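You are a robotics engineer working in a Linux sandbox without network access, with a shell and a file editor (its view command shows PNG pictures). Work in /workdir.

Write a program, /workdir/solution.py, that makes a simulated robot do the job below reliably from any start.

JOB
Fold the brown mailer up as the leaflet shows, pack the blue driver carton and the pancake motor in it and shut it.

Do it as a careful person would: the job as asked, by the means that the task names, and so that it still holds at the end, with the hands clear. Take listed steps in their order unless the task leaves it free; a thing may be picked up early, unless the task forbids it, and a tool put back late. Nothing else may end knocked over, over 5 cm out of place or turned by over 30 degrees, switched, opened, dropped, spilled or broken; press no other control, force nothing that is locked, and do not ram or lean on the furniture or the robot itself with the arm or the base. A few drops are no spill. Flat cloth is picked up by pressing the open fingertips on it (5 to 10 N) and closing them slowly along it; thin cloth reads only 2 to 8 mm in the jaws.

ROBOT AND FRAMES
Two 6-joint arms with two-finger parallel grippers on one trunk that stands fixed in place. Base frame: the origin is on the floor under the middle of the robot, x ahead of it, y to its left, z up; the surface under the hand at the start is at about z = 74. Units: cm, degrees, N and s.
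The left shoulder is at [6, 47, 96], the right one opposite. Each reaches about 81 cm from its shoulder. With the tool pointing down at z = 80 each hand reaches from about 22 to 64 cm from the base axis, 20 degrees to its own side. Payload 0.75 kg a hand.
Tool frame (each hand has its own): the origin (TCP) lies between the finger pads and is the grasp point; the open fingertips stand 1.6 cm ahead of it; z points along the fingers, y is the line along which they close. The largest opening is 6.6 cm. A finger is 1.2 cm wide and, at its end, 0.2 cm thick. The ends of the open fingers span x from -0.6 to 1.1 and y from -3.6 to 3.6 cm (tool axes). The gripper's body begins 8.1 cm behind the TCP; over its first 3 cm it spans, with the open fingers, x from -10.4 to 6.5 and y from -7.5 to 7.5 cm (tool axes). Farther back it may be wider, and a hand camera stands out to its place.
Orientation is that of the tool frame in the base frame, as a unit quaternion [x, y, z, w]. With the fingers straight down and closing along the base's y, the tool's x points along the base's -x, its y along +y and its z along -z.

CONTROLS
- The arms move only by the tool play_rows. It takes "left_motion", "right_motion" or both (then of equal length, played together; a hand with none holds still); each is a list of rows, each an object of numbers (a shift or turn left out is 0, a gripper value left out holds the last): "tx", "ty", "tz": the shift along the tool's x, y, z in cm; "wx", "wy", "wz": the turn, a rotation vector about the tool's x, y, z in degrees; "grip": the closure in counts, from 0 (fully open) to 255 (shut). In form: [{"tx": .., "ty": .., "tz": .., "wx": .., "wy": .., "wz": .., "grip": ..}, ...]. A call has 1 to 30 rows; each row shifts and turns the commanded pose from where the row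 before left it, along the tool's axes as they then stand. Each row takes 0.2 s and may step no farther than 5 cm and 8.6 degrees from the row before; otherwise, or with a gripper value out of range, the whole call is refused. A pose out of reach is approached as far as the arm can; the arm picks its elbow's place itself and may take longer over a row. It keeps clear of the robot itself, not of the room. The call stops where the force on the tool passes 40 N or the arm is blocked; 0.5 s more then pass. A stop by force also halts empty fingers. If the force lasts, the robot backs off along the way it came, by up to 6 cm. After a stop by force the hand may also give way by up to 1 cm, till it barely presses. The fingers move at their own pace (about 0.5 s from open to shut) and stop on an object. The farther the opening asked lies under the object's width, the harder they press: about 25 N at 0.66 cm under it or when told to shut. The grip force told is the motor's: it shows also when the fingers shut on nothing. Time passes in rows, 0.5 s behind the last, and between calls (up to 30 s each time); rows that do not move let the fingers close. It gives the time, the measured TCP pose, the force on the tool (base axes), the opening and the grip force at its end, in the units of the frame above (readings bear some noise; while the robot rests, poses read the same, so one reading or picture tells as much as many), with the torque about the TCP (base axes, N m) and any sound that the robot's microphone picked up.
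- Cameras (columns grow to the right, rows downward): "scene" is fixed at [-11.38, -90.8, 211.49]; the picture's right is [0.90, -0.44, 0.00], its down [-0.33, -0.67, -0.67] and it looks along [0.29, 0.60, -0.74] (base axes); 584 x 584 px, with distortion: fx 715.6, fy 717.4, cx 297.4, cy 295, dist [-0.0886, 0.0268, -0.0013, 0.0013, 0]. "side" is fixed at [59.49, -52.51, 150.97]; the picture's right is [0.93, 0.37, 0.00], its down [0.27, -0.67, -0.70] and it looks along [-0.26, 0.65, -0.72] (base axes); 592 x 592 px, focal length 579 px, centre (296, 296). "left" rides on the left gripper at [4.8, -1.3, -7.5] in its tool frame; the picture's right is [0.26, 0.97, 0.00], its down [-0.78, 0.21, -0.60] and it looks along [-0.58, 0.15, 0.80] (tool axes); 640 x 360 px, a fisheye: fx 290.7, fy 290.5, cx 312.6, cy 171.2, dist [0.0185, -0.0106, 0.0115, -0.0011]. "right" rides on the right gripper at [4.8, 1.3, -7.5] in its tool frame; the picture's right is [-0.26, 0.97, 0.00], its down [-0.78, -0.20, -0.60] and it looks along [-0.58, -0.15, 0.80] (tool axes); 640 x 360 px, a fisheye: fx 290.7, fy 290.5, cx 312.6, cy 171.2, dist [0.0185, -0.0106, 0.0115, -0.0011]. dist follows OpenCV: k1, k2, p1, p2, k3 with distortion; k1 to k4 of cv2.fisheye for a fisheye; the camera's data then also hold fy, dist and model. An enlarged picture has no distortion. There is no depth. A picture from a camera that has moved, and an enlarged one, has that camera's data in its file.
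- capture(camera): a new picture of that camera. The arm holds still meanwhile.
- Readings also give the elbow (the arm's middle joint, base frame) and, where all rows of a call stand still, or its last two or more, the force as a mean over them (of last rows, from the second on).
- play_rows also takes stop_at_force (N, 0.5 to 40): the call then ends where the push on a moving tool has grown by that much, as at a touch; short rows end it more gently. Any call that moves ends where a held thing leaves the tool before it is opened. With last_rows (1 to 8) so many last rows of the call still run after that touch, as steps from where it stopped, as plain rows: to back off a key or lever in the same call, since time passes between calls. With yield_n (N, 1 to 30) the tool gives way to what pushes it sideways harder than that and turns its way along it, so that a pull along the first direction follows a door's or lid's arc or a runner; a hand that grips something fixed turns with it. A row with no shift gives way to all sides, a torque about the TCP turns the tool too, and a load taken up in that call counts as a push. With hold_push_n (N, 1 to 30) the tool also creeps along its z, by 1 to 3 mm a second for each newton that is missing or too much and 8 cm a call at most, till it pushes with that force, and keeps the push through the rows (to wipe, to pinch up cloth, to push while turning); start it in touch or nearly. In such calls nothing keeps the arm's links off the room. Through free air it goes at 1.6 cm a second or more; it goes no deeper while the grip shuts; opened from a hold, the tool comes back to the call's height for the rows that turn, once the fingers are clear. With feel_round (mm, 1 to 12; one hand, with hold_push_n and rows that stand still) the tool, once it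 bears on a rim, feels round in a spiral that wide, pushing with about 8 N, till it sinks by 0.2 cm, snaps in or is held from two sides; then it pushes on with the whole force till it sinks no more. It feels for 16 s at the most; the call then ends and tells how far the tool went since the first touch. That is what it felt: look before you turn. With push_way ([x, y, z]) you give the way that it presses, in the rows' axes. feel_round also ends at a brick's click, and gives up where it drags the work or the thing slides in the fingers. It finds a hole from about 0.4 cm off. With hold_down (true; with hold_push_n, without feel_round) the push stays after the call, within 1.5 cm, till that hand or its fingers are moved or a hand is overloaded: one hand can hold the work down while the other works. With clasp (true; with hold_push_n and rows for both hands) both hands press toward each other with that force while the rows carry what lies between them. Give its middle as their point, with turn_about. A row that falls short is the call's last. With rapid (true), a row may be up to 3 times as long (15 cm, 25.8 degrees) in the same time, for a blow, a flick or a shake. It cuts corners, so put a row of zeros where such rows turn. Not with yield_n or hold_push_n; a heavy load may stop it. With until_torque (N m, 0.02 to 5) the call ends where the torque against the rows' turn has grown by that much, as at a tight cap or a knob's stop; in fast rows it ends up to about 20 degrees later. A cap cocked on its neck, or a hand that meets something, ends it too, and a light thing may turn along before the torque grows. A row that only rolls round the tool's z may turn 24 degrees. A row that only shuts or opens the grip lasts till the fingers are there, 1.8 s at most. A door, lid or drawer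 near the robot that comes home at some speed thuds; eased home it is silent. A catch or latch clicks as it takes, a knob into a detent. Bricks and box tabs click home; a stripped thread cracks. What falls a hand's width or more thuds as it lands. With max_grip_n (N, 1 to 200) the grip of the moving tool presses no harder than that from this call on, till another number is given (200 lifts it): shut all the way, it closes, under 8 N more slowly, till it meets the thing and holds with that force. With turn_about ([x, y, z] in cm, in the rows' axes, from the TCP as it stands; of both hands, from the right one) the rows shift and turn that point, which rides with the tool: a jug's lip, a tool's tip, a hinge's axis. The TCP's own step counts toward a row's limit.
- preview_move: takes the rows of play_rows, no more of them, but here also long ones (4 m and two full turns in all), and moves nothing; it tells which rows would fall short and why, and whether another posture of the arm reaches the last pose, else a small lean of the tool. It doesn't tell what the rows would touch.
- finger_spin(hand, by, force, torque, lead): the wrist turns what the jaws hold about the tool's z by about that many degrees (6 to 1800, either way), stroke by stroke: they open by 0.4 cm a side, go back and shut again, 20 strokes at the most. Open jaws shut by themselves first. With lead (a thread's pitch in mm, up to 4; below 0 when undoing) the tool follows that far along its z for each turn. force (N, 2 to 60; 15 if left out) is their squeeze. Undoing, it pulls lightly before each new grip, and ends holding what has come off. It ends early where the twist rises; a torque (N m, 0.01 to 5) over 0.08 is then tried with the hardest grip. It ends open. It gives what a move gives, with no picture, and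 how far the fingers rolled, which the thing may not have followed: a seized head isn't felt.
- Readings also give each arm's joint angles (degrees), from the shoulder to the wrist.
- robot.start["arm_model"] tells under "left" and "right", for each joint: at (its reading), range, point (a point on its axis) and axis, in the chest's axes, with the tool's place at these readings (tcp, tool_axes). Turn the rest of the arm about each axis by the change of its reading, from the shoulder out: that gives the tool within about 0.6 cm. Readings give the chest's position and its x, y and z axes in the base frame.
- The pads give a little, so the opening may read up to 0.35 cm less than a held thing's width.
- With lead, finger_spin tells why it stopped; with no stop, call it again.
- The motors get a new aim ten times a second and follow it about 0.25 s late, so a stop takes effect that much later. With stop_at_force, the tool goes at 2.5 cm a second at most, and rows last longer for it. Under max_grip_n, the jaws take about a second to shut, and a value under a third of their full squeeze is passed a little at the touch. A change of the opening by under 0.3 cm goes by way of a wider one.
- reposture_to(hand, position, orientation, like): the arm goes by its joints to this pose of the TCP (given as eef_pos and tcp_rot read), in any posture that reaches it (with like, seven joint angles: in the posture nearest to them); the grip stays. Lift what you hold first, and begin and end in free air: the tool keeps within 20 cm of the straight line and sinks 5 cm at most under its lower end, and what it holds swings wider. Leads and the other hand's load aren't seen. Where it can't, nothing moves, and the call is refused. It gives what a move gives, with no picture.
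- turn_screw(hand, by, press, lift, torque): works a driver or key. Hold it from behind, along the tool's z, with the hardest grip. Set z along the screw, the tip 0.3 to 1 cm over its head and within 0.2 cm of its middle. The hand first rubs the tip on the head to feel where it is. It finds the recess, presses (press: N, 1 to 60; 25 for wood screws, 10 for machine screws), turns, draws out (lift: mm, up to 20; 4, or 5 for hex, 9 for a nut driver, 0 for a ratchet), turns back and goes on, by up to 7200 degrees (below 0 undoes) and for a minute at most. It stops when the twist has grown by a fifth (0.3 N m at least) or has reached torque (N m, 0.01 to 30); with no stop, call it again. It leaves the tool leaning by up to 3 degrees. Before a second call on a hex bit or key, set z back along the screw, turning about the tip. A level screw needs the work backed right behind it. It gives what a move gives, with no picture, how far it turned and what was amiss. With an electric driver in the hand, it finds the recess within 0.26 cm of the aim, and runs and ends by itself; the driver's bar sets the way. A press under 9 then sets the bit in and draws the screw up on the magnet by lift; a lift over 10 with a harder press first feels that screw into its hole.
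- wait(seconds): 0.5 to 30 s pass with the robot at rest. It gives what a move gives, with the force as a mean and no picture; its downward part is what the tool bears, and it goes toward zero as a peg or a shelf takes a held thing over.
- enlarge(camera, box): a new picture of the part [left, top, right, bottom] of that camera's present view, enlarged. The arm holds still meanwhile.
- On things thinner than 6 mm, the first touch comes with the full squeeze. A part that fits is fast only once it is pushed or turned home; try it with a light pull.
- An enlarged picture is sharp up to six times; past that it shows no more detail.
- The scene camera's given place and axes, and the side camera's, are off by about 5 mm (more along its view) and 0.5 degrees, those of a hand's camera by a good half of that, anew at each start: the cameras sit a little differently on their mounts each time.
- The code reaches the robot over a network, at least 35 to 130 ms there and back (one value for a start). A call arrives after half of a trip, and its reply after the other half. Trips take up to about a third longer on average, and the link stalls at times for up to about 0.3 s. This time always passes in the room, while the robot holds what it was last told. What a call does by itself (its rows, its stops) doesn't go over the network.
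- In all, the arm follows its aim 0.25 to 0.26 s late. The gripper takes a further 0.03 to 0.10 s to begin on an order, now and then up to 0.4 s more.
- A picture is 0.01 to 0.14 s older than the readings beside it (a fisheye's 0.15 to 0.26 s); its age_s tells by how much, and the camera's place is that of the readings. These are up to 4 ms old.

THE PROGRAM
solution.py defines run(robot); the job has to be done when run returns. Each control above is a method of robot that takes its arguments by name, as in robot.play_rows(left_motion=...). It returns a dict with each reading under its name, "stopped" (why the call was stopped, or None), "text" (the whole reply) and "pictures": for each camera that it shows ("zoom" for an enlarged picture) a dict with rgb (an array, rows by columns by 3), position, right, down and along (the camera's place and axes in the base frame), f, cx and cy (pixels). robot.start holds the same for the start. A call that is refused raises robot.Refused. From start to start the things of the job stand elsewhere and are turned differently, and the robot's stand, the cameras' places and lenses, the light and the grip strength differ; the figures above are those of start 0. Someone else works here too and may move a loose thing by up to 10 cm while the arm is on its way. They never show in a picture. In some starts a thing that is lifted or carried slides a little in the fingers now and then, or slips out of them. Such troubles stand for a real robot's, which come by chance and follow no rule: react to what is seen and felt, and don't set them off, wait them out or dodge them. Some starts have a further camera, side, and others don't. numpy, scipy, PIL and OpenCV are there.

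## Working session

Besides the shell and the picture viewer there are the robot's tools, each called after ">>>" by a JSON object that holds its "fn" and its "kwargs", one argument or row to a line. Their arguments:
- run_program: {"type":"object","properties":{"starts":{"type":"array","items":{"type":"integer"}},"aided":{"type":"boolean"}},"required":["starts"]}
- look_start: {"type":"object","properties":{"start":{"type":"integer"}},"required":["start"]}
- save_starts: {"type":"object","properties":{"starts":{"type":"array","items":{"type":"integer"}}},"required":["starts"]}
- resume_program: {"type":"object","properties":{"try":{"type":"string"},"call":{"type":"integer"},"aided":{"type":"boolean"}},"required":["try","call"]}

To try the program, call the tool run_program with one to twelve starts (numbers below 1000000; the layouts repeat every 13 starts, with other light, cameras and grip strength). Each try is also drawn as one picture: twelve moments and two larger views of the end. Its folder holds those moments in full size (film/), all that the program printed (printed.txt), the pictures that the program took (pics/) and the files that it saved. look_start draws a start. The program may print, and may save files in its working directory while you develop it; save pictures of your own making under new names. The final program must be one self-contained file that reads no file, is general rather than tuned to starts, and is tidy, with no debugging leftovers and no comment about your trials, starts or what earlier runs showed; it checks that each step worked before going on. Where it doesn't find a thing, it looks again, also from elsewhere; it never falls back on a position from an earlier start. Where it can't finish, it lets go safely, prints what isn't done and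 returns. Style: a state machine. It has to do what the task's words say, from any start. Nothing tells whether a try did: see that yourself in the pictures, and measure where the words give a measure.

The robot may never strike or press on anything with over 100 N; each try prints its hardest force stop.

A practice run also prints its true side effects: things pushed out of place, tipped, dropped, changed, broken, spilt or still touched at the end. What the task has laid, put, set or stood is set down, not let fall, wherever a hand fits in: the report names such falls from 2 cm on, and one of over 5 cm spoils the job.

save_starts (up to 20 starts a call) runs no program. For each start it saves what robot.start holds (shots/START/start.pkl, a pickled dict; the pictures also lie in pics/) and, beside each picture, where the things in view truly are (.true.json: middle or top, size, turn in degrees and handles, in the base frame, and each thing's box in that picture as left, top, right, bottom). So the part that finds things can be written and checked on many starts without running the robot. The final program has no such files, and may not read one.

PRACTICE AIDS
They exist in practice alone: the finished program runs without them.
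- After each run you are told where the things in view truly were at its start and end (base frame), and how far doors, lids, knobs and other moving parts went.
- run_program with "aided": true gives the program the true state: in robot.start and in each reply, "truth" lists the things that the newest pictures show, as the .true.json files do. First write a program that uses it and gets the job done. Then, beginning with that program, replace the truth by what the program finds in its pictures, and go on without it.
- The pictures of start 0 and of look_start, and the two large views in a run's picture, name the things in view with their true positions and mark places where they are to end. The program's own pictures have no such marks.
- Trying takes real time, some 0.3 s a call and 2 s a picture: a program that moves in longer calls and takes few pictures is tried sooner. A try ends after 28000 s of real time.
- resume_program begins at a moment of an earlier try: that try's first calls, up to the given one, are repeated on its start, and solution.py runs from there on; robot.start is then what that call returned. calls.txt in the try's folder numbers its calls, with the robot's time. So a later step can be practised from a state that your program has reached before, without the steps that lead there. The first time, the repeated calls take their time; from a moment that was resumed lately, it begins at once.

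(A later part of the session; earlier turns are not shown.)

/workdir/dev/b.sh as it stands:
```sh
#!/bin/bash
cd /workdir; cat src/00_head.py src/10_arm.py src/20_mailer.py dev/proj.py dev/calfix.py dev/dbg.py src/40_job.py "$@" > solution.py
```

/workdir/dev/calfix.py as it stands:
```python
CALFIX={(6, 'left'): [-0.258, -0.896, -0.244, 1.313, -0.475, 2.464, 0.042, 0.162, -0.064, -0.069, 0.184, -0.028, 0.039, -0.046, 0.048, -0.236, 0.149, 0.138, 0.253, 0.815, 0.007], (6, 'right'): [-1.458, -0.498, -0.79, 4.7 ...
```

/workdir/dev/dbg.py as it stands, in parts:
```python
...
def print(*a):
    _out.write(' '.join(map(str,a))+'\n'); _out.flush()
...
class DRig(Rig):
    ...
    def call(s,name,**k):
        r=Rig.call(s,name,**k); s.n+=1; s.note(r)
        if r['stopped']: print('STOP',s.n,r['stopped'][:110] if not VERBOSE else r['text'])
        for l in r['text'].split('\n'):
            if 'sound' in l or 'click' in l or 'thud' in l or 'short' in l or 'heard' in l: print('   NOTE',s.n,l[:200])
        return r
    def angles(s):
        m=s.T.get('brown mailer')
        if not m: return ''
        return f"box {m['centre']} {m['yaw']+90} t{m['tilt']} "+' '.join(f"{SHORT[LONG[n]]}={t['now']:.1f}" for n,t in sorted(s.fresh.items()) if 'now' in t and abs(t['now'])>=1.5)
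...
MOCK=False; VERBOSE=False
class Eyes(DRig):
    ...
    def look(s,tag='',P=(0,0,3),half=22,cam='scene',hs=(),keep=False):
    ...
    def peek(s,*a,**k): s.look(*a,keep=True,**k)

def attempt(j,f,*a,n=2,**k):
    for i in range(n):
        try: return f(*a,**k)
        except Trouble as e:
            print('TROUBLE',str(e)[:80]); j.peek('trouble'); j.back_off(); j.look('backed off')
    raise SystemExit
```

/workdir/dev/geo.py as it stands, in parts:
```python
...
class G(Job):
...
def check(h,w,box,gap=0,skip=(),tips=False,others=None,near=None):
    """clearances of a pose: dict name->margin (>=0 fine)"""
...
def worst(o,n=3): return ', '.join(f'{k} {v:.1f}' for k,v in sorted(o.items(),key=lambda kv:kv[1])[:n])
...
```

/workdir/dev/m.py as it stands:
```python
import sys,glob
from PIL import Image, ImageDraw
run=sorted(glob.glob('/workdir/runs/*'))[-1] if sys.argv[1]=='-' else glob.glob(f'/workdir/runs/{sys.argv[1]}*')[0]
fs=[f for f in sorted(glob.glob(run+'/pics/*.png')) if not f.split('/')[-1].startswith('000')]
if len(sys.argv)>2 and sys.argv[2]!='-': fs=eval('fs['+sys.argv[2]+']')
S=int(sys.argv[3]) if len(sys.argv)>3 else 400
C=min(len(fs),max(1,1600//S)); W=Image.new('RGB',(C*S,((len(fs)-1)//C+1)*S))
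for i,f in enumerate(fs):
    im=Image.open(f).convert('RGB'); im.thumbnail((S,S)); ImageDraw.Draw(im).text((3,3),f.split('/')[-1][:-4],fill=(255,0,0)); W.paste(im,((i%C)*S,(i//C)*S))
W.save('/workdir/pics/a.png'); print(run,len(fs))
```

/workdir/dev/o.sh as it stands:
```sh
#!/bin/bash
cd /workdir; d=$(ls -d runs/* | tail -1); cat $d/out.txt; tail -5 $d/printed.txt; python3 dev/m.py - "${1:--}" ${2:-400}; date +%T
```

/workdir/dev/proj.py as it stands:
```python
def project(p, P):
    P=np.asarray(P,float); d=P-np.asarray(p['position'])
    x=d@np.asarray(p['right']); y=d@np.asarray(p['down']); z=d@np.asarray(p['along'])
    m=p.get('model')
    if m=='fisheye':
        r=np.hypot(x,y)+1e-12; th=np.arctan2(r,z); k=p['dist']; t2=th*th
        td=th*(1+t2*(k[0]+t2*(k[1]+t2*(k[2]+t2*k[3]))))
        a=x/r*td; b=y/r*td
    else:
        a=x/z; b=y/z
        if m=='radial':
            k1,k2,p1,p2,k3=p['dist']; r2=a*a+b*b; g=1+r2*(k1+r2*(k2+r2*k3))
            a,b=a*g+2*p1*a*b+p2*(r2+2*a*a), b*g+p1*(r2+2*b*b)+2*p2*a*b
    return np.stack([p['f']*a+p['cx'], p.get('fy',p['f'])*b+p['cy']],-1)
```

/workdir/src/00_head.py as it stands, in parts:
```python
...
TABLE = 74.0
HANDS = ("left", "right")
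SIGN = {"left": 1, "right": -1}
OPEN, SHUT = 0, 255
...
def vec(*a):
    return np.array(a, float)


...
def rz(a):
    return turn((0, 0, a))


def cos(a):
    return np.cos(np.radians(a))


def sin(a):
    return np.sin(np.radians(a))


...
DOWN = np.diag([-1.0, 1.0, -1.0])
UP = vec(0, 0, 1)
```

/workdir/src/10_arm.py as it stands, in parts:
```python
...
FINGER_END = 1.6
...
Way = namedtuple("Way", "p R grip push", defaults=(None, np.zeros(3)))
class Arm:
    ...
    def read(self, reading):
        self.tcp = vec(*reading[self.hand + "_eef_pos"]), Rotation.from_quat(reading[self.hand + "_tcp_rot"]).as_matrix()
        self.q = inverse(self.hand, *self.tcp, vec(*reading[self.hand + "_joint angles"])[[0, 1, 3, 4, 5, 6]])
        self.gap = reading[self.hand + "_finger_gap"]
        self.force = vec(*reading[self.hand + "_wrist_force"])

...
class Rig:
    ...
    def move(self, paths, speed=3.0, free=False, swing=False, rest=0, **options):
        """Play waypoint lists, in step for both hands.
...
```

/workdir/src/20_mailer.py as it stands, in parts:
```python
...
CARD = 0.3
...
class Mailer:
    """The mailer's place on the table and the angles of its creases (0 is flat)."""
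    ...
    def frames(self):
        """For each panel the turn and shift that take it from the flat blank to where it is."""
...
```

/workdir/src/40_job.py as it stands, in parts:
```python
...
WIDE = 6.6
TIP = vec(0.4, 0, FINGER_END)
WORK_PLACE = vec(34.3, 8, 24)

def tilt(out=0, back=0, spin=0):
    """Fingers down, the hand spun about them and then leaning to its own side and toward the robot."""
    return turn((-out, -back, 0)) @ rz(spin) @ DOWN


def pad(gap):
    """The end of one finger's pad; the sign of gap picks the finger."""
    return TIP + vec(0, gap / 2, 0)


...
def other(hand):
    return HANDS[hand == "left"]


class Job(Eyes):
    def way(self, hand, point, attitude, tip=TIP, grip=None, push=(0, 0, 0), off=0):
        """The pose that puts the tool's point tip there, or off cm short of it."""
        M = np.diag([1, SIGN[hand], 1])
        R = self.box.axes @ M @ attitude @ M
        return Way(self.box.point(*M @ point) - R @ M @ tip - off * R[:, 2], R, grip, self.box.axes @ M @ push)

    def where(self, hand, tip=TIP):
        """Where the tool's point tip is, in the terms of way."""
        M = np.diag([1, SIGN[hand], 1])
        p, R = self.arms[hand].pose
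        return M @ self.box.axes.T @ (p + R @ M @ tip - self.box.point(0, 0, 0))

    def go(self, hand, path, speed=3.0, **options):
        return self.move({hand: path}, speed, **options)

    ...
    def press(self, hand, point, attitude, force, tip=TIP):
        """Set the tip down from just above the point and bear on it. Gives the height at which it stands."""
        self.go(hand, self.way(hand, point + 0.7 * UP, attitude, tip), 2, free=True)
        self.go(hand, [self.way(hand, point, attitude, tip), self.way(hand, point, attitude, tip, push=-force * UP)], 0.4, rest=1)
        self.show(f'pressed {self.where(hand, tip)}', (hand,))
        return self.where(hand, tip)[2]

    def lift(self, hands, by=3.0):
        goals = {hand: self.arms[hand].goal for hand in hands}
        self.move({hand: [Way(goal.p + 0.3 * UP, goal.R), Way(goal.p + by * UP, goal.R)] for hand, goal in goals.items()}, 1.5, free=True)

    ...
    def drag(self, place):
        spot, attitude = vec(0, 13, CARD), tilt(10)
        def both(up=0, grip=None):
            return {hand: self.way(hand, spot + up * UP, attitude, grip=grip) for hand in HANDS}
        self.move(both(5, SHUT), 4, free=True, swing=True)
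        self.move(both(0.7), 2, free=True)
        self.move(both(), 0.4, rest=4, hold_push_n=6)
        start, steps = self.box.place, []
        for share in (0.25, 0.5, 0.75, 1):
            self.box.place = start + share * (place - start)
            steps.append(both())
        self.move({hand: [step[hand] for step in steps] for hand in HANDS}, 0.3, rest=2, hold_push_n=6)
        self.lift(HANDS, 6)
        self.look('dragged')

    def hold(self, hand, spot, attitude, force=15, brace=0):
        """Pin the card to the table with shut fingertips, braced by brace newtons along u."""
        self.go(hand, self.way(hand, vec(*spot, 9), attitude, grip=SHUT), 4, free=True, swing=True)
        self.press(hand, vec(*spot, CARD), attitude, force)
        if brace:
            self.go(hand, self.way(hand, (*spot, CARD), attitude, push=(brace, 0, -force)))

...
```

```bash
cd /workdir; cat >> src/40_job.py <<'EOF'

    def back_wall(self):
        """Carry the lid over in the open left hand, which straddles the tuck's edge."""
        hand, finger, r = "left", pad(WIDE), 19.5

        def arc(angle, v=6.5, along=0):
            lean = [np.interp(angle, (0, 100, 150), ends) for ends in ((60, 60, 46), (0, 0, -28), (0, -80, -90))]
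            return self.way(hand, vec(5.9 + r * cos(angle), v, r * sin(angle)), tilt(*lean), finger, OPEN, along * vec(-sin(angle), 0, cos(angle)))

        self.hold("right", (-1, 0), tilt(30, 8), 15)
        self.peek('held', (15, 5, 4), 16, hs=HANDS)
        bend = self.box.angles["back"]
        low = np.clip(bend - 8, 1, 60)
        self.go(hand, arc(low + 15, 14), 4, free=True, swing=True)
        self.go(hand, [arc(low, 10), arc(low)], 1.5, free=True)
        self.peek('under', (20, 8, 2), 10, hs=HANDS)
        if bend < 25:
            self.go(hand, [arc(a, along=1.3) for a in np.linspace(low + 10, 66, 6)], 2, rest=10)
            self.peek('66', hs=HANDS)
            self.go(hand, [arc(a) for a in (55, 45, 35, 27)], 2, free=True)
        self.lift(["right"], 2)
        self.go("right", self.way("right", (0, 15, 2), tilt(45)), free=True)
        self.look('hopped', hs=HANDS)
        self.press("right", vec(0, 15, CARD), tilt(45), 15)
        self.go(hand, [arc(a, along=min(1.3, (a - 30) / 30)) for a in np.linspace(35, 100, 7)], 2)
        self.peek('100', hs=HANDS)
        self.go(hand, [arc(a, along=1.4) for a in np.linspace(110, 146, 5)], 2)
        self.peek('146', hs=HANDS)
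        self.call("wait", seconds=5)
        self.peek(f'dwelt {self.where(hand, finger)}', hs=HANDS)
        self.go(hand, [arc(a) for a in np.linspace(135, 72, 7)] + [arc(72, 17)], 3, free=True)
        self.box.angles["back"] = 80
        self.lift(["right"], 6)
        self.look('back done')
EOF
cat > dev/r.py <<'EOF'

def run(robot):
    j=Job(robot); j.look('start')
    if MOCK: j.box.angles.update(front=80,back=7)
    j.moving={'back','lid','tuck','left wing'}
    attempt(j,j.back_wall)
EOF
dev/b.sh dev/r.py; python3 dev/mock.py | grep -v '^\['; tail -3 runs/047_start7/calls.txt
```

```text
5 attempt:436/back_wall:600 [  9  46  99  98  47 -50] l fingers-table 0.7
time 47 calls 16
64 110.9 s play_rows
65 113.5 s play_rows
66 113.6 s enlarge
```

>>> {"fn": "resume_program", "kwargs": {
  "try": "047_start7",
  "call": 66,
  "aided": true
}}

```text
start 7: the program ran to its end; ended at 160 s after 25 calls; force stops 0; side effects: none; picture: runs/048_start7/film.png
truly, at the start (base frame, cm): brown mailer middle [30.1, 9.2, 74.1], turned -80.0 degrees; blue driver carton middle [46.9, 43.0, 74.9], turned -20.0 degrees; brown mailer inside top [30.5, 9.3, 74.3], turned -80.0 degrees; pancake motor middle [35.3, -25.2, 74.9], turned -84.0 degrees; brown mailer left lid wing middle [45.8, 23.3, 74.1], turned to 0.0 degrees (shut 90.0, open 0.0); brown mailer right outer wall middle [32.4, -3.6, 74.1], turned to -0.0 degrees (shut 90.0, open 0.0); brown mailer right front ear middle [23.5, -4.3, 74.1], turned to -0.0 degrees (shut 90.0, open 0.0); brown mailer right wall top middle [33.0, -7.0, 74.1], turned to 0.0 degrees (shut 90.0, open 0.0); brown mailer left back ear middle [36.7, 22.7, 74.1], turned to 0.0 degrees (shut 90.0, open 0.0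); brown mailer right inner wall middle [33.7, -10.4, 74.1], turned to 0.0 degrees (shut 90.0, open 0.0); brown mailer front wall middle [21.2, 7.6, 74.1], turned to 0.0 degrees (shut 90.0, open 0.0); brown mailer right back ear middle [41.0, -1.1, 74.1], turned to 0.0 degrees (shut 90.0, open 0.0); brown mailer left inner wall middle [26.5, 28.8, 74.1], turned to 0.0 degrees (shut 90.0, open 0.0); brown mailer left wall top middle [27.2, 25.4, 74.1], turned to 0.0 degrees (shut 90.0, open 0.0); brown mailer back wall middle [39.0, 10.8, 74.1], turned to -0.0 degrees (shut 90.0, open 0.0); brown mailer left outer wall middle [27.8, 22.0, 74.1], turned to -0.0 degrees (shut 90.0, open 0.0)
truly, at the end (base frame, cm): brown mailer middle [35.3, 8.2, 74.2], turned -66.0 degrees; blue driver carton middle [46.9, 43.0, 74.9], turned -20.0 degrees; brown mailer inside top [35.7, 8.4, 74.3], turned -66.0 degrees; pancake motor middle [35.3, -25.2, 74.9], turned -84.0 degrees; brown mailer right wall top middle [42.0, -6.8, 74.2], turned to 0.9 degrees (shut 90.0, open 0.0); brown mailer right outer wall middle [40.6, -3.7, 74.2], turned to -0.0 degrees (shut 90.0, open 0.0); brown mailer right inner wall middle [43.4, -10.0, 74.2], turned to -0.0 degrees (shut 90.0, open 0.0); brown mailer right back ear middle [46.3, -0.2, 77.1], turned to -1.0 degrees (shut 90.0, open 0.0); brown mailer right front ear middle [34.3, -5.5, 77.1], turned to -1.0 degrees (shut 90.0, open 0.0); brown mailer right lid wing middle [47.1, 1.4, 86.1], turned to 0.1 degrees (shut 90.0, open 0.0); brown mailer left lid wing middle [38.1, 21.5, 86.1], turned to 1.1 degrees (shut 90.0, open 0.0); brown mailer tuck flap middle [43.7, 11.9, 94.5], turned to 0.4 degrees (shut 90.0, open 0.0); brown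 mailer back wall middle [41.3, 10.9, 77.2], turned to 77.8 degrees (shut 90.0, open 0.0); brown mailer front wall middle [29.4, 5.6, 77.2], turned to 79.1 degrees (shut 90.0, open 0.0); brown mailer lid middle [42.6, 11.5, 86.0], turned to 4.5 degrees (shut 90.0, open 0.0); brown mailer left back ear middle [36.4, 22.0, 77.1], turned to -1.0 degrees (shut 90.0, open 0.0)
truly, parts that move: brown mailer left lid wing turns from 90 (shut) to 0 (open) degrees: 0 at the start, 0 to 7.9 on the way, 1.1 at the end; brown mailer right outer wall turns from 90 (shut) to 0 (open) degrees: -0 at the start, -0.1 to 0.3 on the way, -0 at the end; brown mailer right front ear turns from 90 (shut) to 0 (open) degrees: -0 at the start, -3.6 to -0 on the way, -1 at the end; brown mailer right wall top turns from 90 (shut) to 0 (open) degrees: 0 at the start, 0 to 0.9 on the way, 0.9 at the end; brown mailer left back ear turns from 90 (shut) to 0 (open) degrees: 0 at the start, -1 to 0.1 on the way, -1 at the end; brown mailer right inner wall turns from 90 (shut) to 0 (open) degrees: 0 at the start, 0 to 0 on the way, -0 at the end; brown mailer front wall turns from 90 (shut) to 0 (open) degrees: 0 at the start, 0 to 136.4 on the way, 79.1 at the end; brown mailer right back ear turns from 90 (shut) to 0 (open) degrees: 0 at the start, -4.7 to 0 on the way, -1 at the end
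```

```bash
cd /workdir; dev/o.sh
```

```text
[1 113s] start | box [35.4, 8.2, 74.9] 24.0 t7 B=7.4 F=79.1
[4 121s] pressed [-0.85  0.13  0.32] | r e=[ 0.19 -0.06  0.02] F=[-2 -3 20] 
[5 121s] held | l e=[ 0.19 -0.02  0.37] F=[ 3 -2 -4] | r e=[ 0.19 -0.06  0.02] F=[-2 -3 20] | box [35.4, 8.2, 74.1] 24.0 t0 B=7.4 F=79.1
[8 126s] under | l e=[0.2  0.21 0.12] F=[-7  2  4] | r e=[ 0.19 -0.05  0.01] F=[-2 -4 20] | box [35.4, 8.3, 74.1] 24.0 t0 B=7.4 F=79.1
[10 131s] 66 | l e=[-0.08  0.   -0.02] F=[ 9 -2 -5] | r e=[ 0.19 -0.05  0.02] F=[-2 -4 20] | box [35.4, 8.3, 74.1] 24.0 t0 B=60.6 F=79.1 lid=10.3
[14 138s] hopped | l e=[ 0.06 -0.1   0.07] F=[-6  1  3] | r e=[-0.13  0.03  0.05] F=[-8 -5  3] | box [35.4, 8.2, 74.1] 24.0 t0 B=28.6 F=79.1
[16 141s] pressed [ 0.03 14.96  0.26] | r e=[ 0.01  0.05 -0.04] F=[-2 -2 21] 
[18 144s] 100 | l e=[ 0.09  0.11 -0.08] F=[ 7 -3 -3] | r e=[ 0.02  0.06 -0.04] F=[-7 -4 22] | box [35.4, 8.3, 74.2] 24.0 t0 B=95.5 F=79.1 lid=8.3
[20 147s] 146 | l e=[ 0.26  0.13 -0.13] F=[-2  4  4] | r e=[ 0.02  0.07 -0.04] F=[-7 -5 22] | box [35.4, 8.3, 74.1] 24.0 t0 B=137.0 F=79.1 lid=16.3 Rbe=-2.7
[22 153s] dwelt [-10.01   6.47  10.79] | l e=[ 0.22  0.06 -0.14] F=[-2  4  2] | r e=[ 0.03  0.07 -0.04] F=[-6 -4 22] | box [35.4, 8.3, 74.1] 24.0 t0 B=137.7 F=79.1 lid=15.4 Rbe=-4.7
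[25 160s] back done | box [35.3, 8.2, 74.2] 24.0 t0 B=77.8 F=79.1 lid=4.5
/workdir/runs/048_start7 10
21:33:35
```

```bash
cd /workdir; python3 - <<'EOF'
s=open('src/20_mailer.py').read()
s+='''
    def spot(self, name, u, v, z=0, **angles):
        """Where, in the mailer's axes, the point u, v, z of a flat panel has got to, or would with other angles."""
        R, t = Mailer(0, 0, 0, {**self.angles, **{key.replace("_", " "): a for key, a in angles.items()}}).frames()[name]
        return R @ vec(u, v, z) + t - TABLE * UP
'''
open('src/20_mailer.py','w').write(s)
EOF
dev/b.sh dev/r.py
cat > dev/s1.py <<'EOF'
exec(open('/workdir/dev/geo.py').read())
PL=(35,0,0)
for ears in (0,85):
  g=G(PL,front=79,back=78,lid=4,right_front_ear=ears,right_back_ear=ears)
  for sp,at in (((-1,3),(20,10,0)),((-1,3),(20,5,90)),((-1,2),(20,0,90)),((0,3),(15,10,90)),((-1,3),(20,0,60)),((-1,3),(25,0,120))):
    o,q,P=check('right',g.way('right',vec(*sp,CARD),tilt(*at)),g.box,skip=('floor',)); print('holder',ears,sp,at,q.round(),worst(o))
o,q,P=check('right',g.way('right',vec(-1,2,CARD),tilt(20,0,90)),g.box)
for nm,m in (('front',-1),('back',1)):
  for e in (-20,20,60,100,125,146):
    ear=f'left {nm} ear'
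    g=G(PL,front=79,back=78,lid=4,left_front_ear=85 if m>0 else 0); g.box.angles[ear]=e+4
    for at in ((62,0,-90),(65,-10,-90)):
        pt=g.box.spot(ear,m*9.6,13.8,-.3,**{ear:e})
        o,q,_=check('left',g.way('left',pt,tilt(*at)),g.box,others=P,tips=(ear,),skip=(ear,)); print(nm,e,at,pt,q.round(),worst(o))
EOF
python3 dev/s1.py
```

```text
holder 0 (-1, 3) (20, 10, 0) [56. 38. 98.  7. 22. 50.] lid -0.4, right wing -0.4, q5 0.4
holder 0 (-1, 3) (20, 5, 90) [ 54.  39.  96.  17.  27. 130.] front 0.5, q5 0.9, lid 1.2
holder 0 (-1, 2) (20, 0, 90) [ 53.  41.  91.  22.  34. 126.] lid 0.4, right wing 0.8, front 1.0
holder 0 (0, 3) (15, 10, 90) [ 56.  40.  93.  -0.  29. 146.] front 0.3, q5 1.1, lid 1.1
holder 0 (-1, 3) (20, 0, 60) [52. 40. 93. 23. 33. 95.] lid 0.3, right front ear 0.3, front 0.5
holder 0 (-1, 3) (25, 0, 120) [ 51.  39.  97.  34.  28. 143.] right wing 0.4, lid 0.4, back 0.8
holder 85 (-1, 3) (20, 10, 0) [56. 38. 98.  7. 22. 50.] lid -0.4, right wing -0.4, right front ear -0.1
holder 85 (-1, 3) (20, 5, 90) [ 54.  39.  96.  17.  27. 130.] front 0.5, right front ear 0.8, q5 0.9
holder 85 (-1, 2) (20, 0, 90) [ 53.  41.  91.  22.  34. 126.] lid 0.4, right wing 0.8, front 1.0
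holder 85 (0, 3) (15, 10, 90) [ 56.  40.  93.  -0.  29. 146.] front 0.3, q5 1.1, lid 1.1
holder 85 (-1, 3) (20, 0, 60) [52. 40. 93. 23. 33. 95.] right front ear 0.1, lid 0.3, front 0.5
holder 85 (-1, 3) (25, 0, 120) [ 51.  39.  97.  34.  28. 143.] right back ear -0.1, right front ear 0.4, right wing 0.4
front -20 (62, 0, -90) [-8.33 13.44  3.45] [  35.   34.  139.  122.   58. -173.] lim -0.3, stand 1.2, table 1.7
front -20 (65, -10, -90) [-8.33 13.44  3.45] [  31.   37.  134.  108.   63. -162.] lim 0.8, table 1.1, stand 2.3
front 20 (62, 0, -90) [-5.43 13.64  4.01] [  32.   33.  135.  115.   56. -168.] lim 0.2, table 2.3, left inner 2.4
front 20 (65, -10, -90) [-5.43 13.64  4.01] [  28.   37.  129.  102.   62. -156.] lim 1.4, table 1.7, left inner 1.8
front 60 (62, 0, -90) [-3.08 11.9   4.47] [  32.   34.  129.  112.   54. -162.] lim 0.8, left inner 2.5, table 2.7
front 60 (65, -10, -90) [-3.08 11.9   4.47] [  29.   38.  123.  100.   61. -151.] left inner 1.9, lim 1.9, table 2.1
front 100 (62, 0, -90) [-2.38  9.03  4.6 ] [  36.   35.  124.  114.   52. -158.] lim 1.2, left inner 2.6, left wing 2.7
front 100 (65, -10, -90) [-2.38  9.03  4.6 ] [  32.   39.  118.  102.   59. -147.] left back ear 1.9, left wing 1.9, left inner 2.1
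front 125 (62, 0, -90) [-2.96  7.25  4.49] [  39.   36.  123.  116.   50. -158.] lim 1.2, front 2.1, left inner 2.5
front 125 (65, -10, -90) [-2.96  7.25  4.49] [  35.   40.  117.  104.   58. -147.] left back ear 1.1, left wing 1.3, left inner 1.9
front 146 (62, 0, -90) [-3.99  6.07  4.29] [  41.   36.  123.  119.   50. -159.] front 0.6, lim 1.1, left top 2.3
front 146 (65, -10, -90) [-3.99  6.07  4.29] [  38.   40.  117.  107.   57. -147.] front 1.2, left top 1.7, left inner 1.8
back -20 (62, 0, -90) [ 8.39 13.44  3.4 ] [  21.   43.  106.   93.   55. -145.] table 1.6, left inner 1.9, lim 2.2
back -20 (65, -10, -90) [ 8.39 13.44  3.4 ] [  19.   48.   99.   85.   64. -134.] table 1.1, lim 1.7, left inner 2.0
back 20 (62, 0, -90) [ 5.5  13.64  4.02] [  23.   40.  113.   96.   55. -149.] lim 2.1, left inner 2.2, table 2.3
back 20 (65, -10, -90) [ 5.5  13.64  4.02] [  21.   44.  106.   87.   63. -138.] table 1.7, left inner 1.9, lim 2.1
back 60 (62, 0, -90) [ 3.16 11.9   4.52] [  27.   38.  117.  101.   53. -151.] lim 1.9, left wing 2.6, left inner 2.6
back 60 (65, -10, -90) [ 3.16 11.9   4.52] [  24.   42.  110.   91.   62. -140.] left inner 2.0, table 2.2, left wing 2.3
back 100 (62, 0, -90) [2.46 9.03 4.66] [  31.   38.  115.  105.   51. -150.] left wing 1.1, lim 2.0, left front ear 2.5
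back 100 (65, -10, -90) [2.46 9.03 4.66] [  28.   42.  109.   95.   59. -139.] left wing 0.9, left inner 2.1, lim 2.3
back 125 (62, 0, -90) [3.04 7.25 4.54] [  33.   40.  112.  105.   50. -148.] left wing -0.4, back 2.1, lim 2.2
back 125 (65, -10, -90) [3.04 7.25 4.54] [  30.   44.  105.   95.   58. -137.] left wing 0.1, back 1.4, lid 1.5
back 146 (62, 0, -90) [4.06 6.07 4.32] [  34.   41.  108.  104.   49. -146.] left wing -0.4, back 0.6, lid 0.7
back 146 (65, -10, -90) [4.06 6.07 4.32] [  31.   46.  101.   94.   58. -134.] left wing -0.4, back -0.0, lid -0.0
```

```bash
cd /workdir; python3 - <<'EOF'
s=open('src/40_job.py').read()
s=s.replace('WORK_PLACE = vec(34.3, 8, 24)','WORK_PLACE = vec(34.8, 8, 24)\nSQUARE_PLACE = vec(35, 0, 0)')
s=s.replace('''        spot, attitude = vec(0, 13, CARD), tilt(10)
''','''        spot, attitude = vec(0, 19.5, CARD), tilt(12)
''').replace('self.move(both(5, SHUT), 4, free=True, swing=True)','self.move(both(10, SHUT), 4, free=True, swing=True)')
s+='''
    def fold_ear(self, hand, wall):
        """Sweep an ear round with shut fingers, well past the square, so that it stays about square."""
        ear, m = f"left {wall} ear", 1 if wall == "back" else -1

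        def arc(angle, along=0, reach=13.8):
            point, ahead = (self.box.spot(ear, m * 9.6, reach, z, **{ear: angle}) for z in (-CARD, 1 - CARD))
            return self.way(hand, point, tilt(63, np.interp(angle, (0, 150), (-5, 14)) if m > 0 else -10, -90), grip=SHUT, push=along * (ahead - point))

        start = self.box.angles[f"{hand} {wall} ear"] - 22
        self.go(hand, arc(start, 0, 19), 4, free=True, swing=True)
        self.go(hand, arc(start), 2, free=True)
        self.go(hand, [arc(a, 1.7) for a in np.linspace(start + 25, 152, 9)], 1)
        self.peek('bent', (0, 8 * SIGN[hand], 3), 10, hs=HANDS)
        self.call("wait", seconds=4)
        self.go(hand, [arc(130), arc(105), arc(80), arc(75, 0, 19)], 2, free=True)
        self.peek('ear', (0, 8 * SIGN[hand], 3), 10, hs=HANDS)

    def ears(self, hand):
        self.hold(other(hand), (-1.2, 2), tilt(20, 4, 90), 12, above=11)
        for wall in ("front", "back"):
            self.fold_ear(hand, wall)
        self.lift([other(hand)], 11)
        self.look('ears')

    def shift(self, hand, at, to, yaw):
        R = rz(yaw) @ DOWN
        def over(xy, z, grip=None):
            return Way(vec(*xy, TABLE + FINGER_END + z), R, grip)
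        self.go(hand, over(at, 8, OPEN), 4, free=True, swing=True)
        self.go(hand, over(at, 0.35), 2, free=True)
        self.go(hand, over(at, 0.35, SHUT), rest=4, max_grip_n=15)
        self.go(hand, [over(at, 1.5), over(to, 1.5), over(to, 0.3)], 2)
        self.go(hand, over(to, 0.3, OPEN), rest=2)
        self.go(hand, over(to, 10), 3, free=True, max_grip_n=200)
'''
s=s.replace('force=15, brace=0):','force=15, brace=0, above=9):').replace('vec(*spot, 9), attitude, grip=SHUT','vec(*spot, above), attitude, grip=SHUT')
open('src/40_job.py','w').write(s)
EOF
cat > dev/r.py <<'EOF'

def run(robot):
    j=Job(robot); j.look('start')
    if MOCK:
        j.box.angles.update(front=80,back=78,lid=4)
        j.move({'left':j.way('left',(10,20,18),tilt(60,0,-60)),'right':j.way('right',(0,15,8),tilt(45))},swing=True)
    j.moving=set()
    j.shift('right',(35.3,-25.2),(35,-43),0)
    j.drag(SQUARE_PLACE+(SQUARE_PLACE-j.box.place)*.1)
    if np.abs(j.box.place-SQUARE_PLACE).max()>1.5: j.drag(SQUARE_PLACE+(SQUARE_PLACE-j.box.place)*.1)
    for h in HANDS:
        j.moving={h+' front ear',h+' back ear'}
        attempt(j,j.ears,h)
        if MOCK: j.box.angles.update({k:85 for k in j.moving})
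EOF
dev/b.sh dev/r.py; python3 dev/mock.py | grep -v '^\['; tail -1 runs/048_start7/calls.txt
```

```text
9 drag:518 [ 41  15 141  21  14  45] [41 47 76 14 55  9] l q5 14.2
10 drag:519 [ 41  16 141  23  13  43] [41 47 76 14 54  8] l q5 12.8
11 drag:524 [ 38  24 125  21  24  28] [ 39  34 104  17  37  17] l q5 13.1; r fingers-back 0.0; r fingers-lid 0.0; r fingers-right back ear 0.0; r fingers-right wing 0.0; r rail-lid 0.0; r rail-right wing 0.0; r eye-right wing 0.3; r wrist-lid 0.0; r wrist-right wing 0.0; r d405-right wing 0.0
22 ears:647/fold_ear:636 [  24   35  142  104   63 -168] l rail-stand 0.9
29 ears:647/fold_ear:638 [  37   40  115  128   47 -171] l rail-left wing 0.0
31 ears:647/fold_ear:641 [  32   32  131  117   54 -167] l rail-left wing 0.2
33 ears:645/hold:530 [ 53  28  94  19  43 118] hands 0.2
34 ears:645/hold:530 [ 55  28  91  12  43 137] hands 0.0
35 hold:531/press:495 [ 55  39  94  17  29 132] hands 0.2
36 hold:531/press:496 [ 55  40  94  17  29 131] hands 1.0
37 ears:647/fold_ear:636 [  26   35  138   98   62 -148] hands 1.8
45 ears:647/fold_ear:638 [  37   40  114  127   47 -170] r rail-right wing 0.0
47 ears:647/fold_ear:641 [  32   32  131  116   54 -166] r rail-right wing 0.2
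time 141 calls 48
91 159.8 s enlarge
```

```bash
cd /workdir; python3 - <<'EOF'
s=open('src/40_job.py').read()
s=s.replace('''tilt(63, np.interp(angle, (0, 150), (-5, 14)) if m > 0 else -10, -90), grip''','''tilt(63, np.interp(angle, (0, 150), (-5, 15)), -72) if m > 0 else tilt(63, -12, -85), grip''')
s=s.replace('''        self.lift([other(hand)], 11)
        self.look('ears')''','''        self.go(other(hand), [self.way(other(hand), (-1.2, v, z), tilt(20, 4, 90)) for v, z in ((2, 0.6), (4, 10), (15, 12))], free=True)
        self.look('ears')''')
open('src/40_job.py','w').write(s)
EOF
dev/b.sh dev/r.py; python3 dev/mock.py | grep -v '^\['
```

```text
9 drag:518 [ 41  15 141  21  14  45] [41 47 76 14 55  9] l q5 14.2
10 drag:519 [ 41  16 141  23  13  43] [41 47 76 14 54  8] l q5 12.8
11 drag:524 [ 38  24 125  21  24  28] [ 39  34 104  17  37  17] l q5 13.1; r fingers-back 0.0; r fingers-lid 0.0; r fingers-right back ear 0.0; r fingers-right wing 0.0; r rail-lid 0.0; r rail-right wing 0.0; r eye-right wing 0.3; r wrist-lid 0.0; r wrist-right wing 0.0; r d405-right wing 0.0
29 ears:647/fold_ear:638 [  38   40  115  129   47 -154] l rail-left wing 0.5
45 ears:647/fold_ear:638 [  38   40  115  128   47 -154] r rail-right wing 0.5
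time 140 calls 48
```

>>> {"fn": "resume_program", "kwargs": {
  "try": "048_start7",
  "call": 91,
  "aided": true
}}

```text
start 7: the program ran to its end; ended at 288 s after 54 calls; force stops 0; side effects: none; picture: runs/049_start7/film.png
truly, at the start (base frame, cm): brown mailer middle [30.1, 9.2, 74.1], turned -80.0 degrees; blue driver carton middle [46.9, 43.0, 74.9], turned -20.0 degrees; brown mailer inside top [30.5, 9.3, 74.3], turned -80.0 degrees; pancake motor middle [35.3, -25.2, 74.9], turned -84.0 degrees; brown mailer left lid wing middle [45.8, 23.3, 74.1], turned to 0.0 degrees (shut 90.0, open 0.0); brown mailer right outer wall middle [32.4, -3.6, 74.1], turned to -0.0 degrees (shut 90.0, open 0.0); brown mailer right front ear middle [23.5, -4.3, 74.1], turned to -0.0 degrees (shut 90.0, open 0.0); brown mailer right wall top middle [33.0, -7.0, 74.1], turned to 0.0 degrees (shut 90.0, open 0.0); brown mailer left back ear middle [36.7, 22.7, 74.1], turned to 0.0 degrees (shut 90.0, open 0.0); brown mailer right inner wall middle [33.7, -10.4, 74.1], turned to 0.0 degrees (shut 90.0, open 0.0); brown mailer front wall middle [21.2, 7.6, 74.1], turned to 0.0 degrees (shut 90.0, open 0.0); brown mailer right back ear middle [41.0, -1.1, 74.1], turned to 0.0 degrees (shut 90.0, open 0.0); brown mailer left inner wall middle [26.5, 28.8, 74.1], turned to 0.0 degrees (shut 90.0, open 0.0); brown mailer left wall top middle [27.2, 25.4, 74.1], turned to 0.0 degrees (shut 90.0, open 0.0); brown mailer back wall middle [39.0, 10.8, 74.1], turned to -0.0 degrees (shut 90.0, open 0.0); brown mailer left outer wall middle [27.8, 22.0, 74.1], turned to -0.0 degrees (shut 90.0, open 0.0)
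truly, at the end (base frame, cm): brown mailer middle [37.3, -0.5, 74.1], turned -66.0 degrees; blue driver carton middle [46.9, 43.0, 74.9], turned -20.0 degrees; brown mailer inside top [37.7, -0.3, 74.3], turned -66.0 degrees; pancake motor middle [35.1, -42.9, 74.9], turned -84.0 degrees; brown mailer right front ear middle [36.2, -14.3, 77.1], turned to 1.8 degrees (shut 90.0, open 0.0); brown mailer left lid wing middle [41.6, 13.6, 85.6], turned to -0.7 degrees (shut 90.0, open 0.0); brown mailer front wall middle [31.1, -3.3, 77.1], turned to 72.5 degrees (shut 90.0, open 0.0); brown mailer right outer wall middle [42.7, -12.3, 74.2], turned to 0.2 degrees (shut 90.0, open 0.0); brown mailer left back ear middle [37.4, 10.2, 77.9], turned to 86.1 degrees (shut 90.0, open 0.0); brown mailer right wall top middle [44.1, -15.5, 74.2], turned to -0.1 degrees (shut 90.0, open 0.0); brown mailer left wall top middle [30.5, 14.5, 74.2], turned to 0.0 degrees (shut 90.0, open 0.0); brown mailer left inner wall middle [29.1, 17.6, 74.2], turned to 0.2 degrees (shut 90.0, open 0.0); brown mailer left outer wall middle [31.9, 11.4, 74.2], turned to 0.0 degrees (shut 90.0, open 0.0); brown mailer left front ear middle [29.2, 6.8, 77.8], turned to 78.3 degrees (shut 90.0, open 0.0); brown mailer right inner wall middle [45.5, -18.6, 74.2], turned to 0.1 degrees (shut 90.0, open 0.0); brown mailer right back ear middle [48.7, -8.6, 77.0], turned to -1.0 degrees (shut 90.0, open 0.0)
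truly, parts that move: brown mailer left lid wing turns from 90 (shut) to 0 (open) degrees: 0 at the start, -0.7 to 1.1 on the way, -0.7 at the end; brown mailer right outer wall turns from 90 (shut) to 0 (open) degrees: -0 at the start, -0.1 to 0.4 on the way, 0.2 at the end; brown mailer right front ear turns from 90 (shut) to 0 (open) degrees: -0 at the start, -1 to 11.5 on the way, 1.8 at the end; brown mailer right wall top turns from 90 (shut) to 0 (open) degrees: 0 at the start, -0.2 to 0.8 on the way, -0.1 at the end; brown mailer left back ear turns from 90 (shut) to 0 (open) degrees: 0 at the start, -1.2 to 149.5 on the way, 86.1 at the end; brown mailer right inner wall turns from 90 (shut) to 0 (open) degrees: 0 at the start, 0 to 0.3 on the way, 0.1 at the end; brown mailer front wall turns from 90 (shut) to 0 (open) degrees: 0 at the start, 0 to 89.2 on the way, 72.5 at the end; brown mailer right back ear turns from 90 (shut) to 0 (open) degrees: 0 at the start, -4.6 to 0 on the way, -1 at the end
```

```bash
cd /workdir; dev/o.sh
```

```text
[1 160s] start | box [35.3, 8.2, 74.2] 24.0 t0 B=77.6 F=79.1 lid=4.5
[14 196s] dragged | box [35.3, 0.5, 74.2] 1.0 t0 
[17 203s] pressed [-1.3   1.86  0.46] | r e=[-0.1   0.13  0.16] F=[-2 -4 20] 
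[21 214s] bent | l e=[-0.24 -0.01 -0.09] F=[3 0 3] | r e=[-0.1   0.16  0.16] F=[-3 -4 21] | box [35.5, 0.8, 74.1] 1.0 t0 B=72.8 F=68.6 Lfe=152.8 lid=3.5
[24 221s] ear | l e=[-0.16 -0.05 -0.05] F=[-6  2  4] | r e=[-0.09  0.17  0.16] F=[-2 -4 20] | box [35.5, 0.8, 74.1] 1.0 t0 B=72.8 F=68.6 Lfe=88.9
[28 228s] bent | l e=[0.26 0.22 0.01] F=[-4  4  5] | r e=[-0.08  0.18  0.16] F=[-2 -4 20] | box [35.5, 0.8, 74.1] 1.0 t0 B=72.5 F=68.6 Lbe=149.2 Lfe=88.9 lid=3.5
[31 235s] ear | l e=[ 0.04 -0.03  0.11] F=[ 4 -2 -8] | r e=[-0.08  0.19  0.16] F=[-2 -3 20] | box [35.5, 0.8, 74.1] 1.0 t0 B=71.0 F=68.6 Lbe=86.4 Lfe=88.9
[33 238s] ears | box [35.4, 0.8, 74.1] 1.0 t0 Lbe=86.4 Lfe=88.8
[37 250s] pressed [-1.15  2.03  0.49] | l e=[0.05 0.03 0.19] F=[-1  2 20] 
[42 263s] bent | l e=[1.15 0.86 0.2 ] F=[ 0  6 23] | r e=[-0.42  0.03 -0.16] F=[2 0 5] | box [37.3, -0.4, 74.1] 24.0 t0 B=69.9 F=78.2 Lbe=86.1 Lfe=78.3 lid=3.4 Rfe=3.0
[45 270s] ear | l e=[1.19 0.8  0.2 ] F=[ 0  6 22] | r e=[-0.72  0.34  0.01] F=[-5 -1  2] | box [37.4, -0.4, 74.1] 24.0 t0 B=69.9 F=83.2 Lbe=86.1 Lfe=78.3 Rfe=2.4
[49 278s] bent | l e=[1.17 0.78 0.2 ] F=[ 0  6 21] | r e=[ 0.26 -0.19 -0.07] F=[-5 -5  5] | box [37.4, -0.4, 74.1] 24.0 t0 B=69.9 F=84.0 Lbe=86.1 Lfe=78.3 lid=3.4 Rfe=11.3
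[52 285s] ear | l e=[1.16 0.78 0.2 ] F=[ 0  5 21] | r e=[0.17 0.04 0.05] F=[ 5  3 -8] | box [37.4, -0.5, 74.1] 24.0 t0 B=69.9 F=72.5 Lbe=86.1 Lfe=78.3 lid=3.4 Rfe=1.8
[54 288s] ears | box [37.3, -0.5, 74.1] 24.0 t0 F=72.5 Lbe=86.1 Lfe=78.3 Rfe=1.8
/workdir/runs/049_start7 13
21:41:05
```

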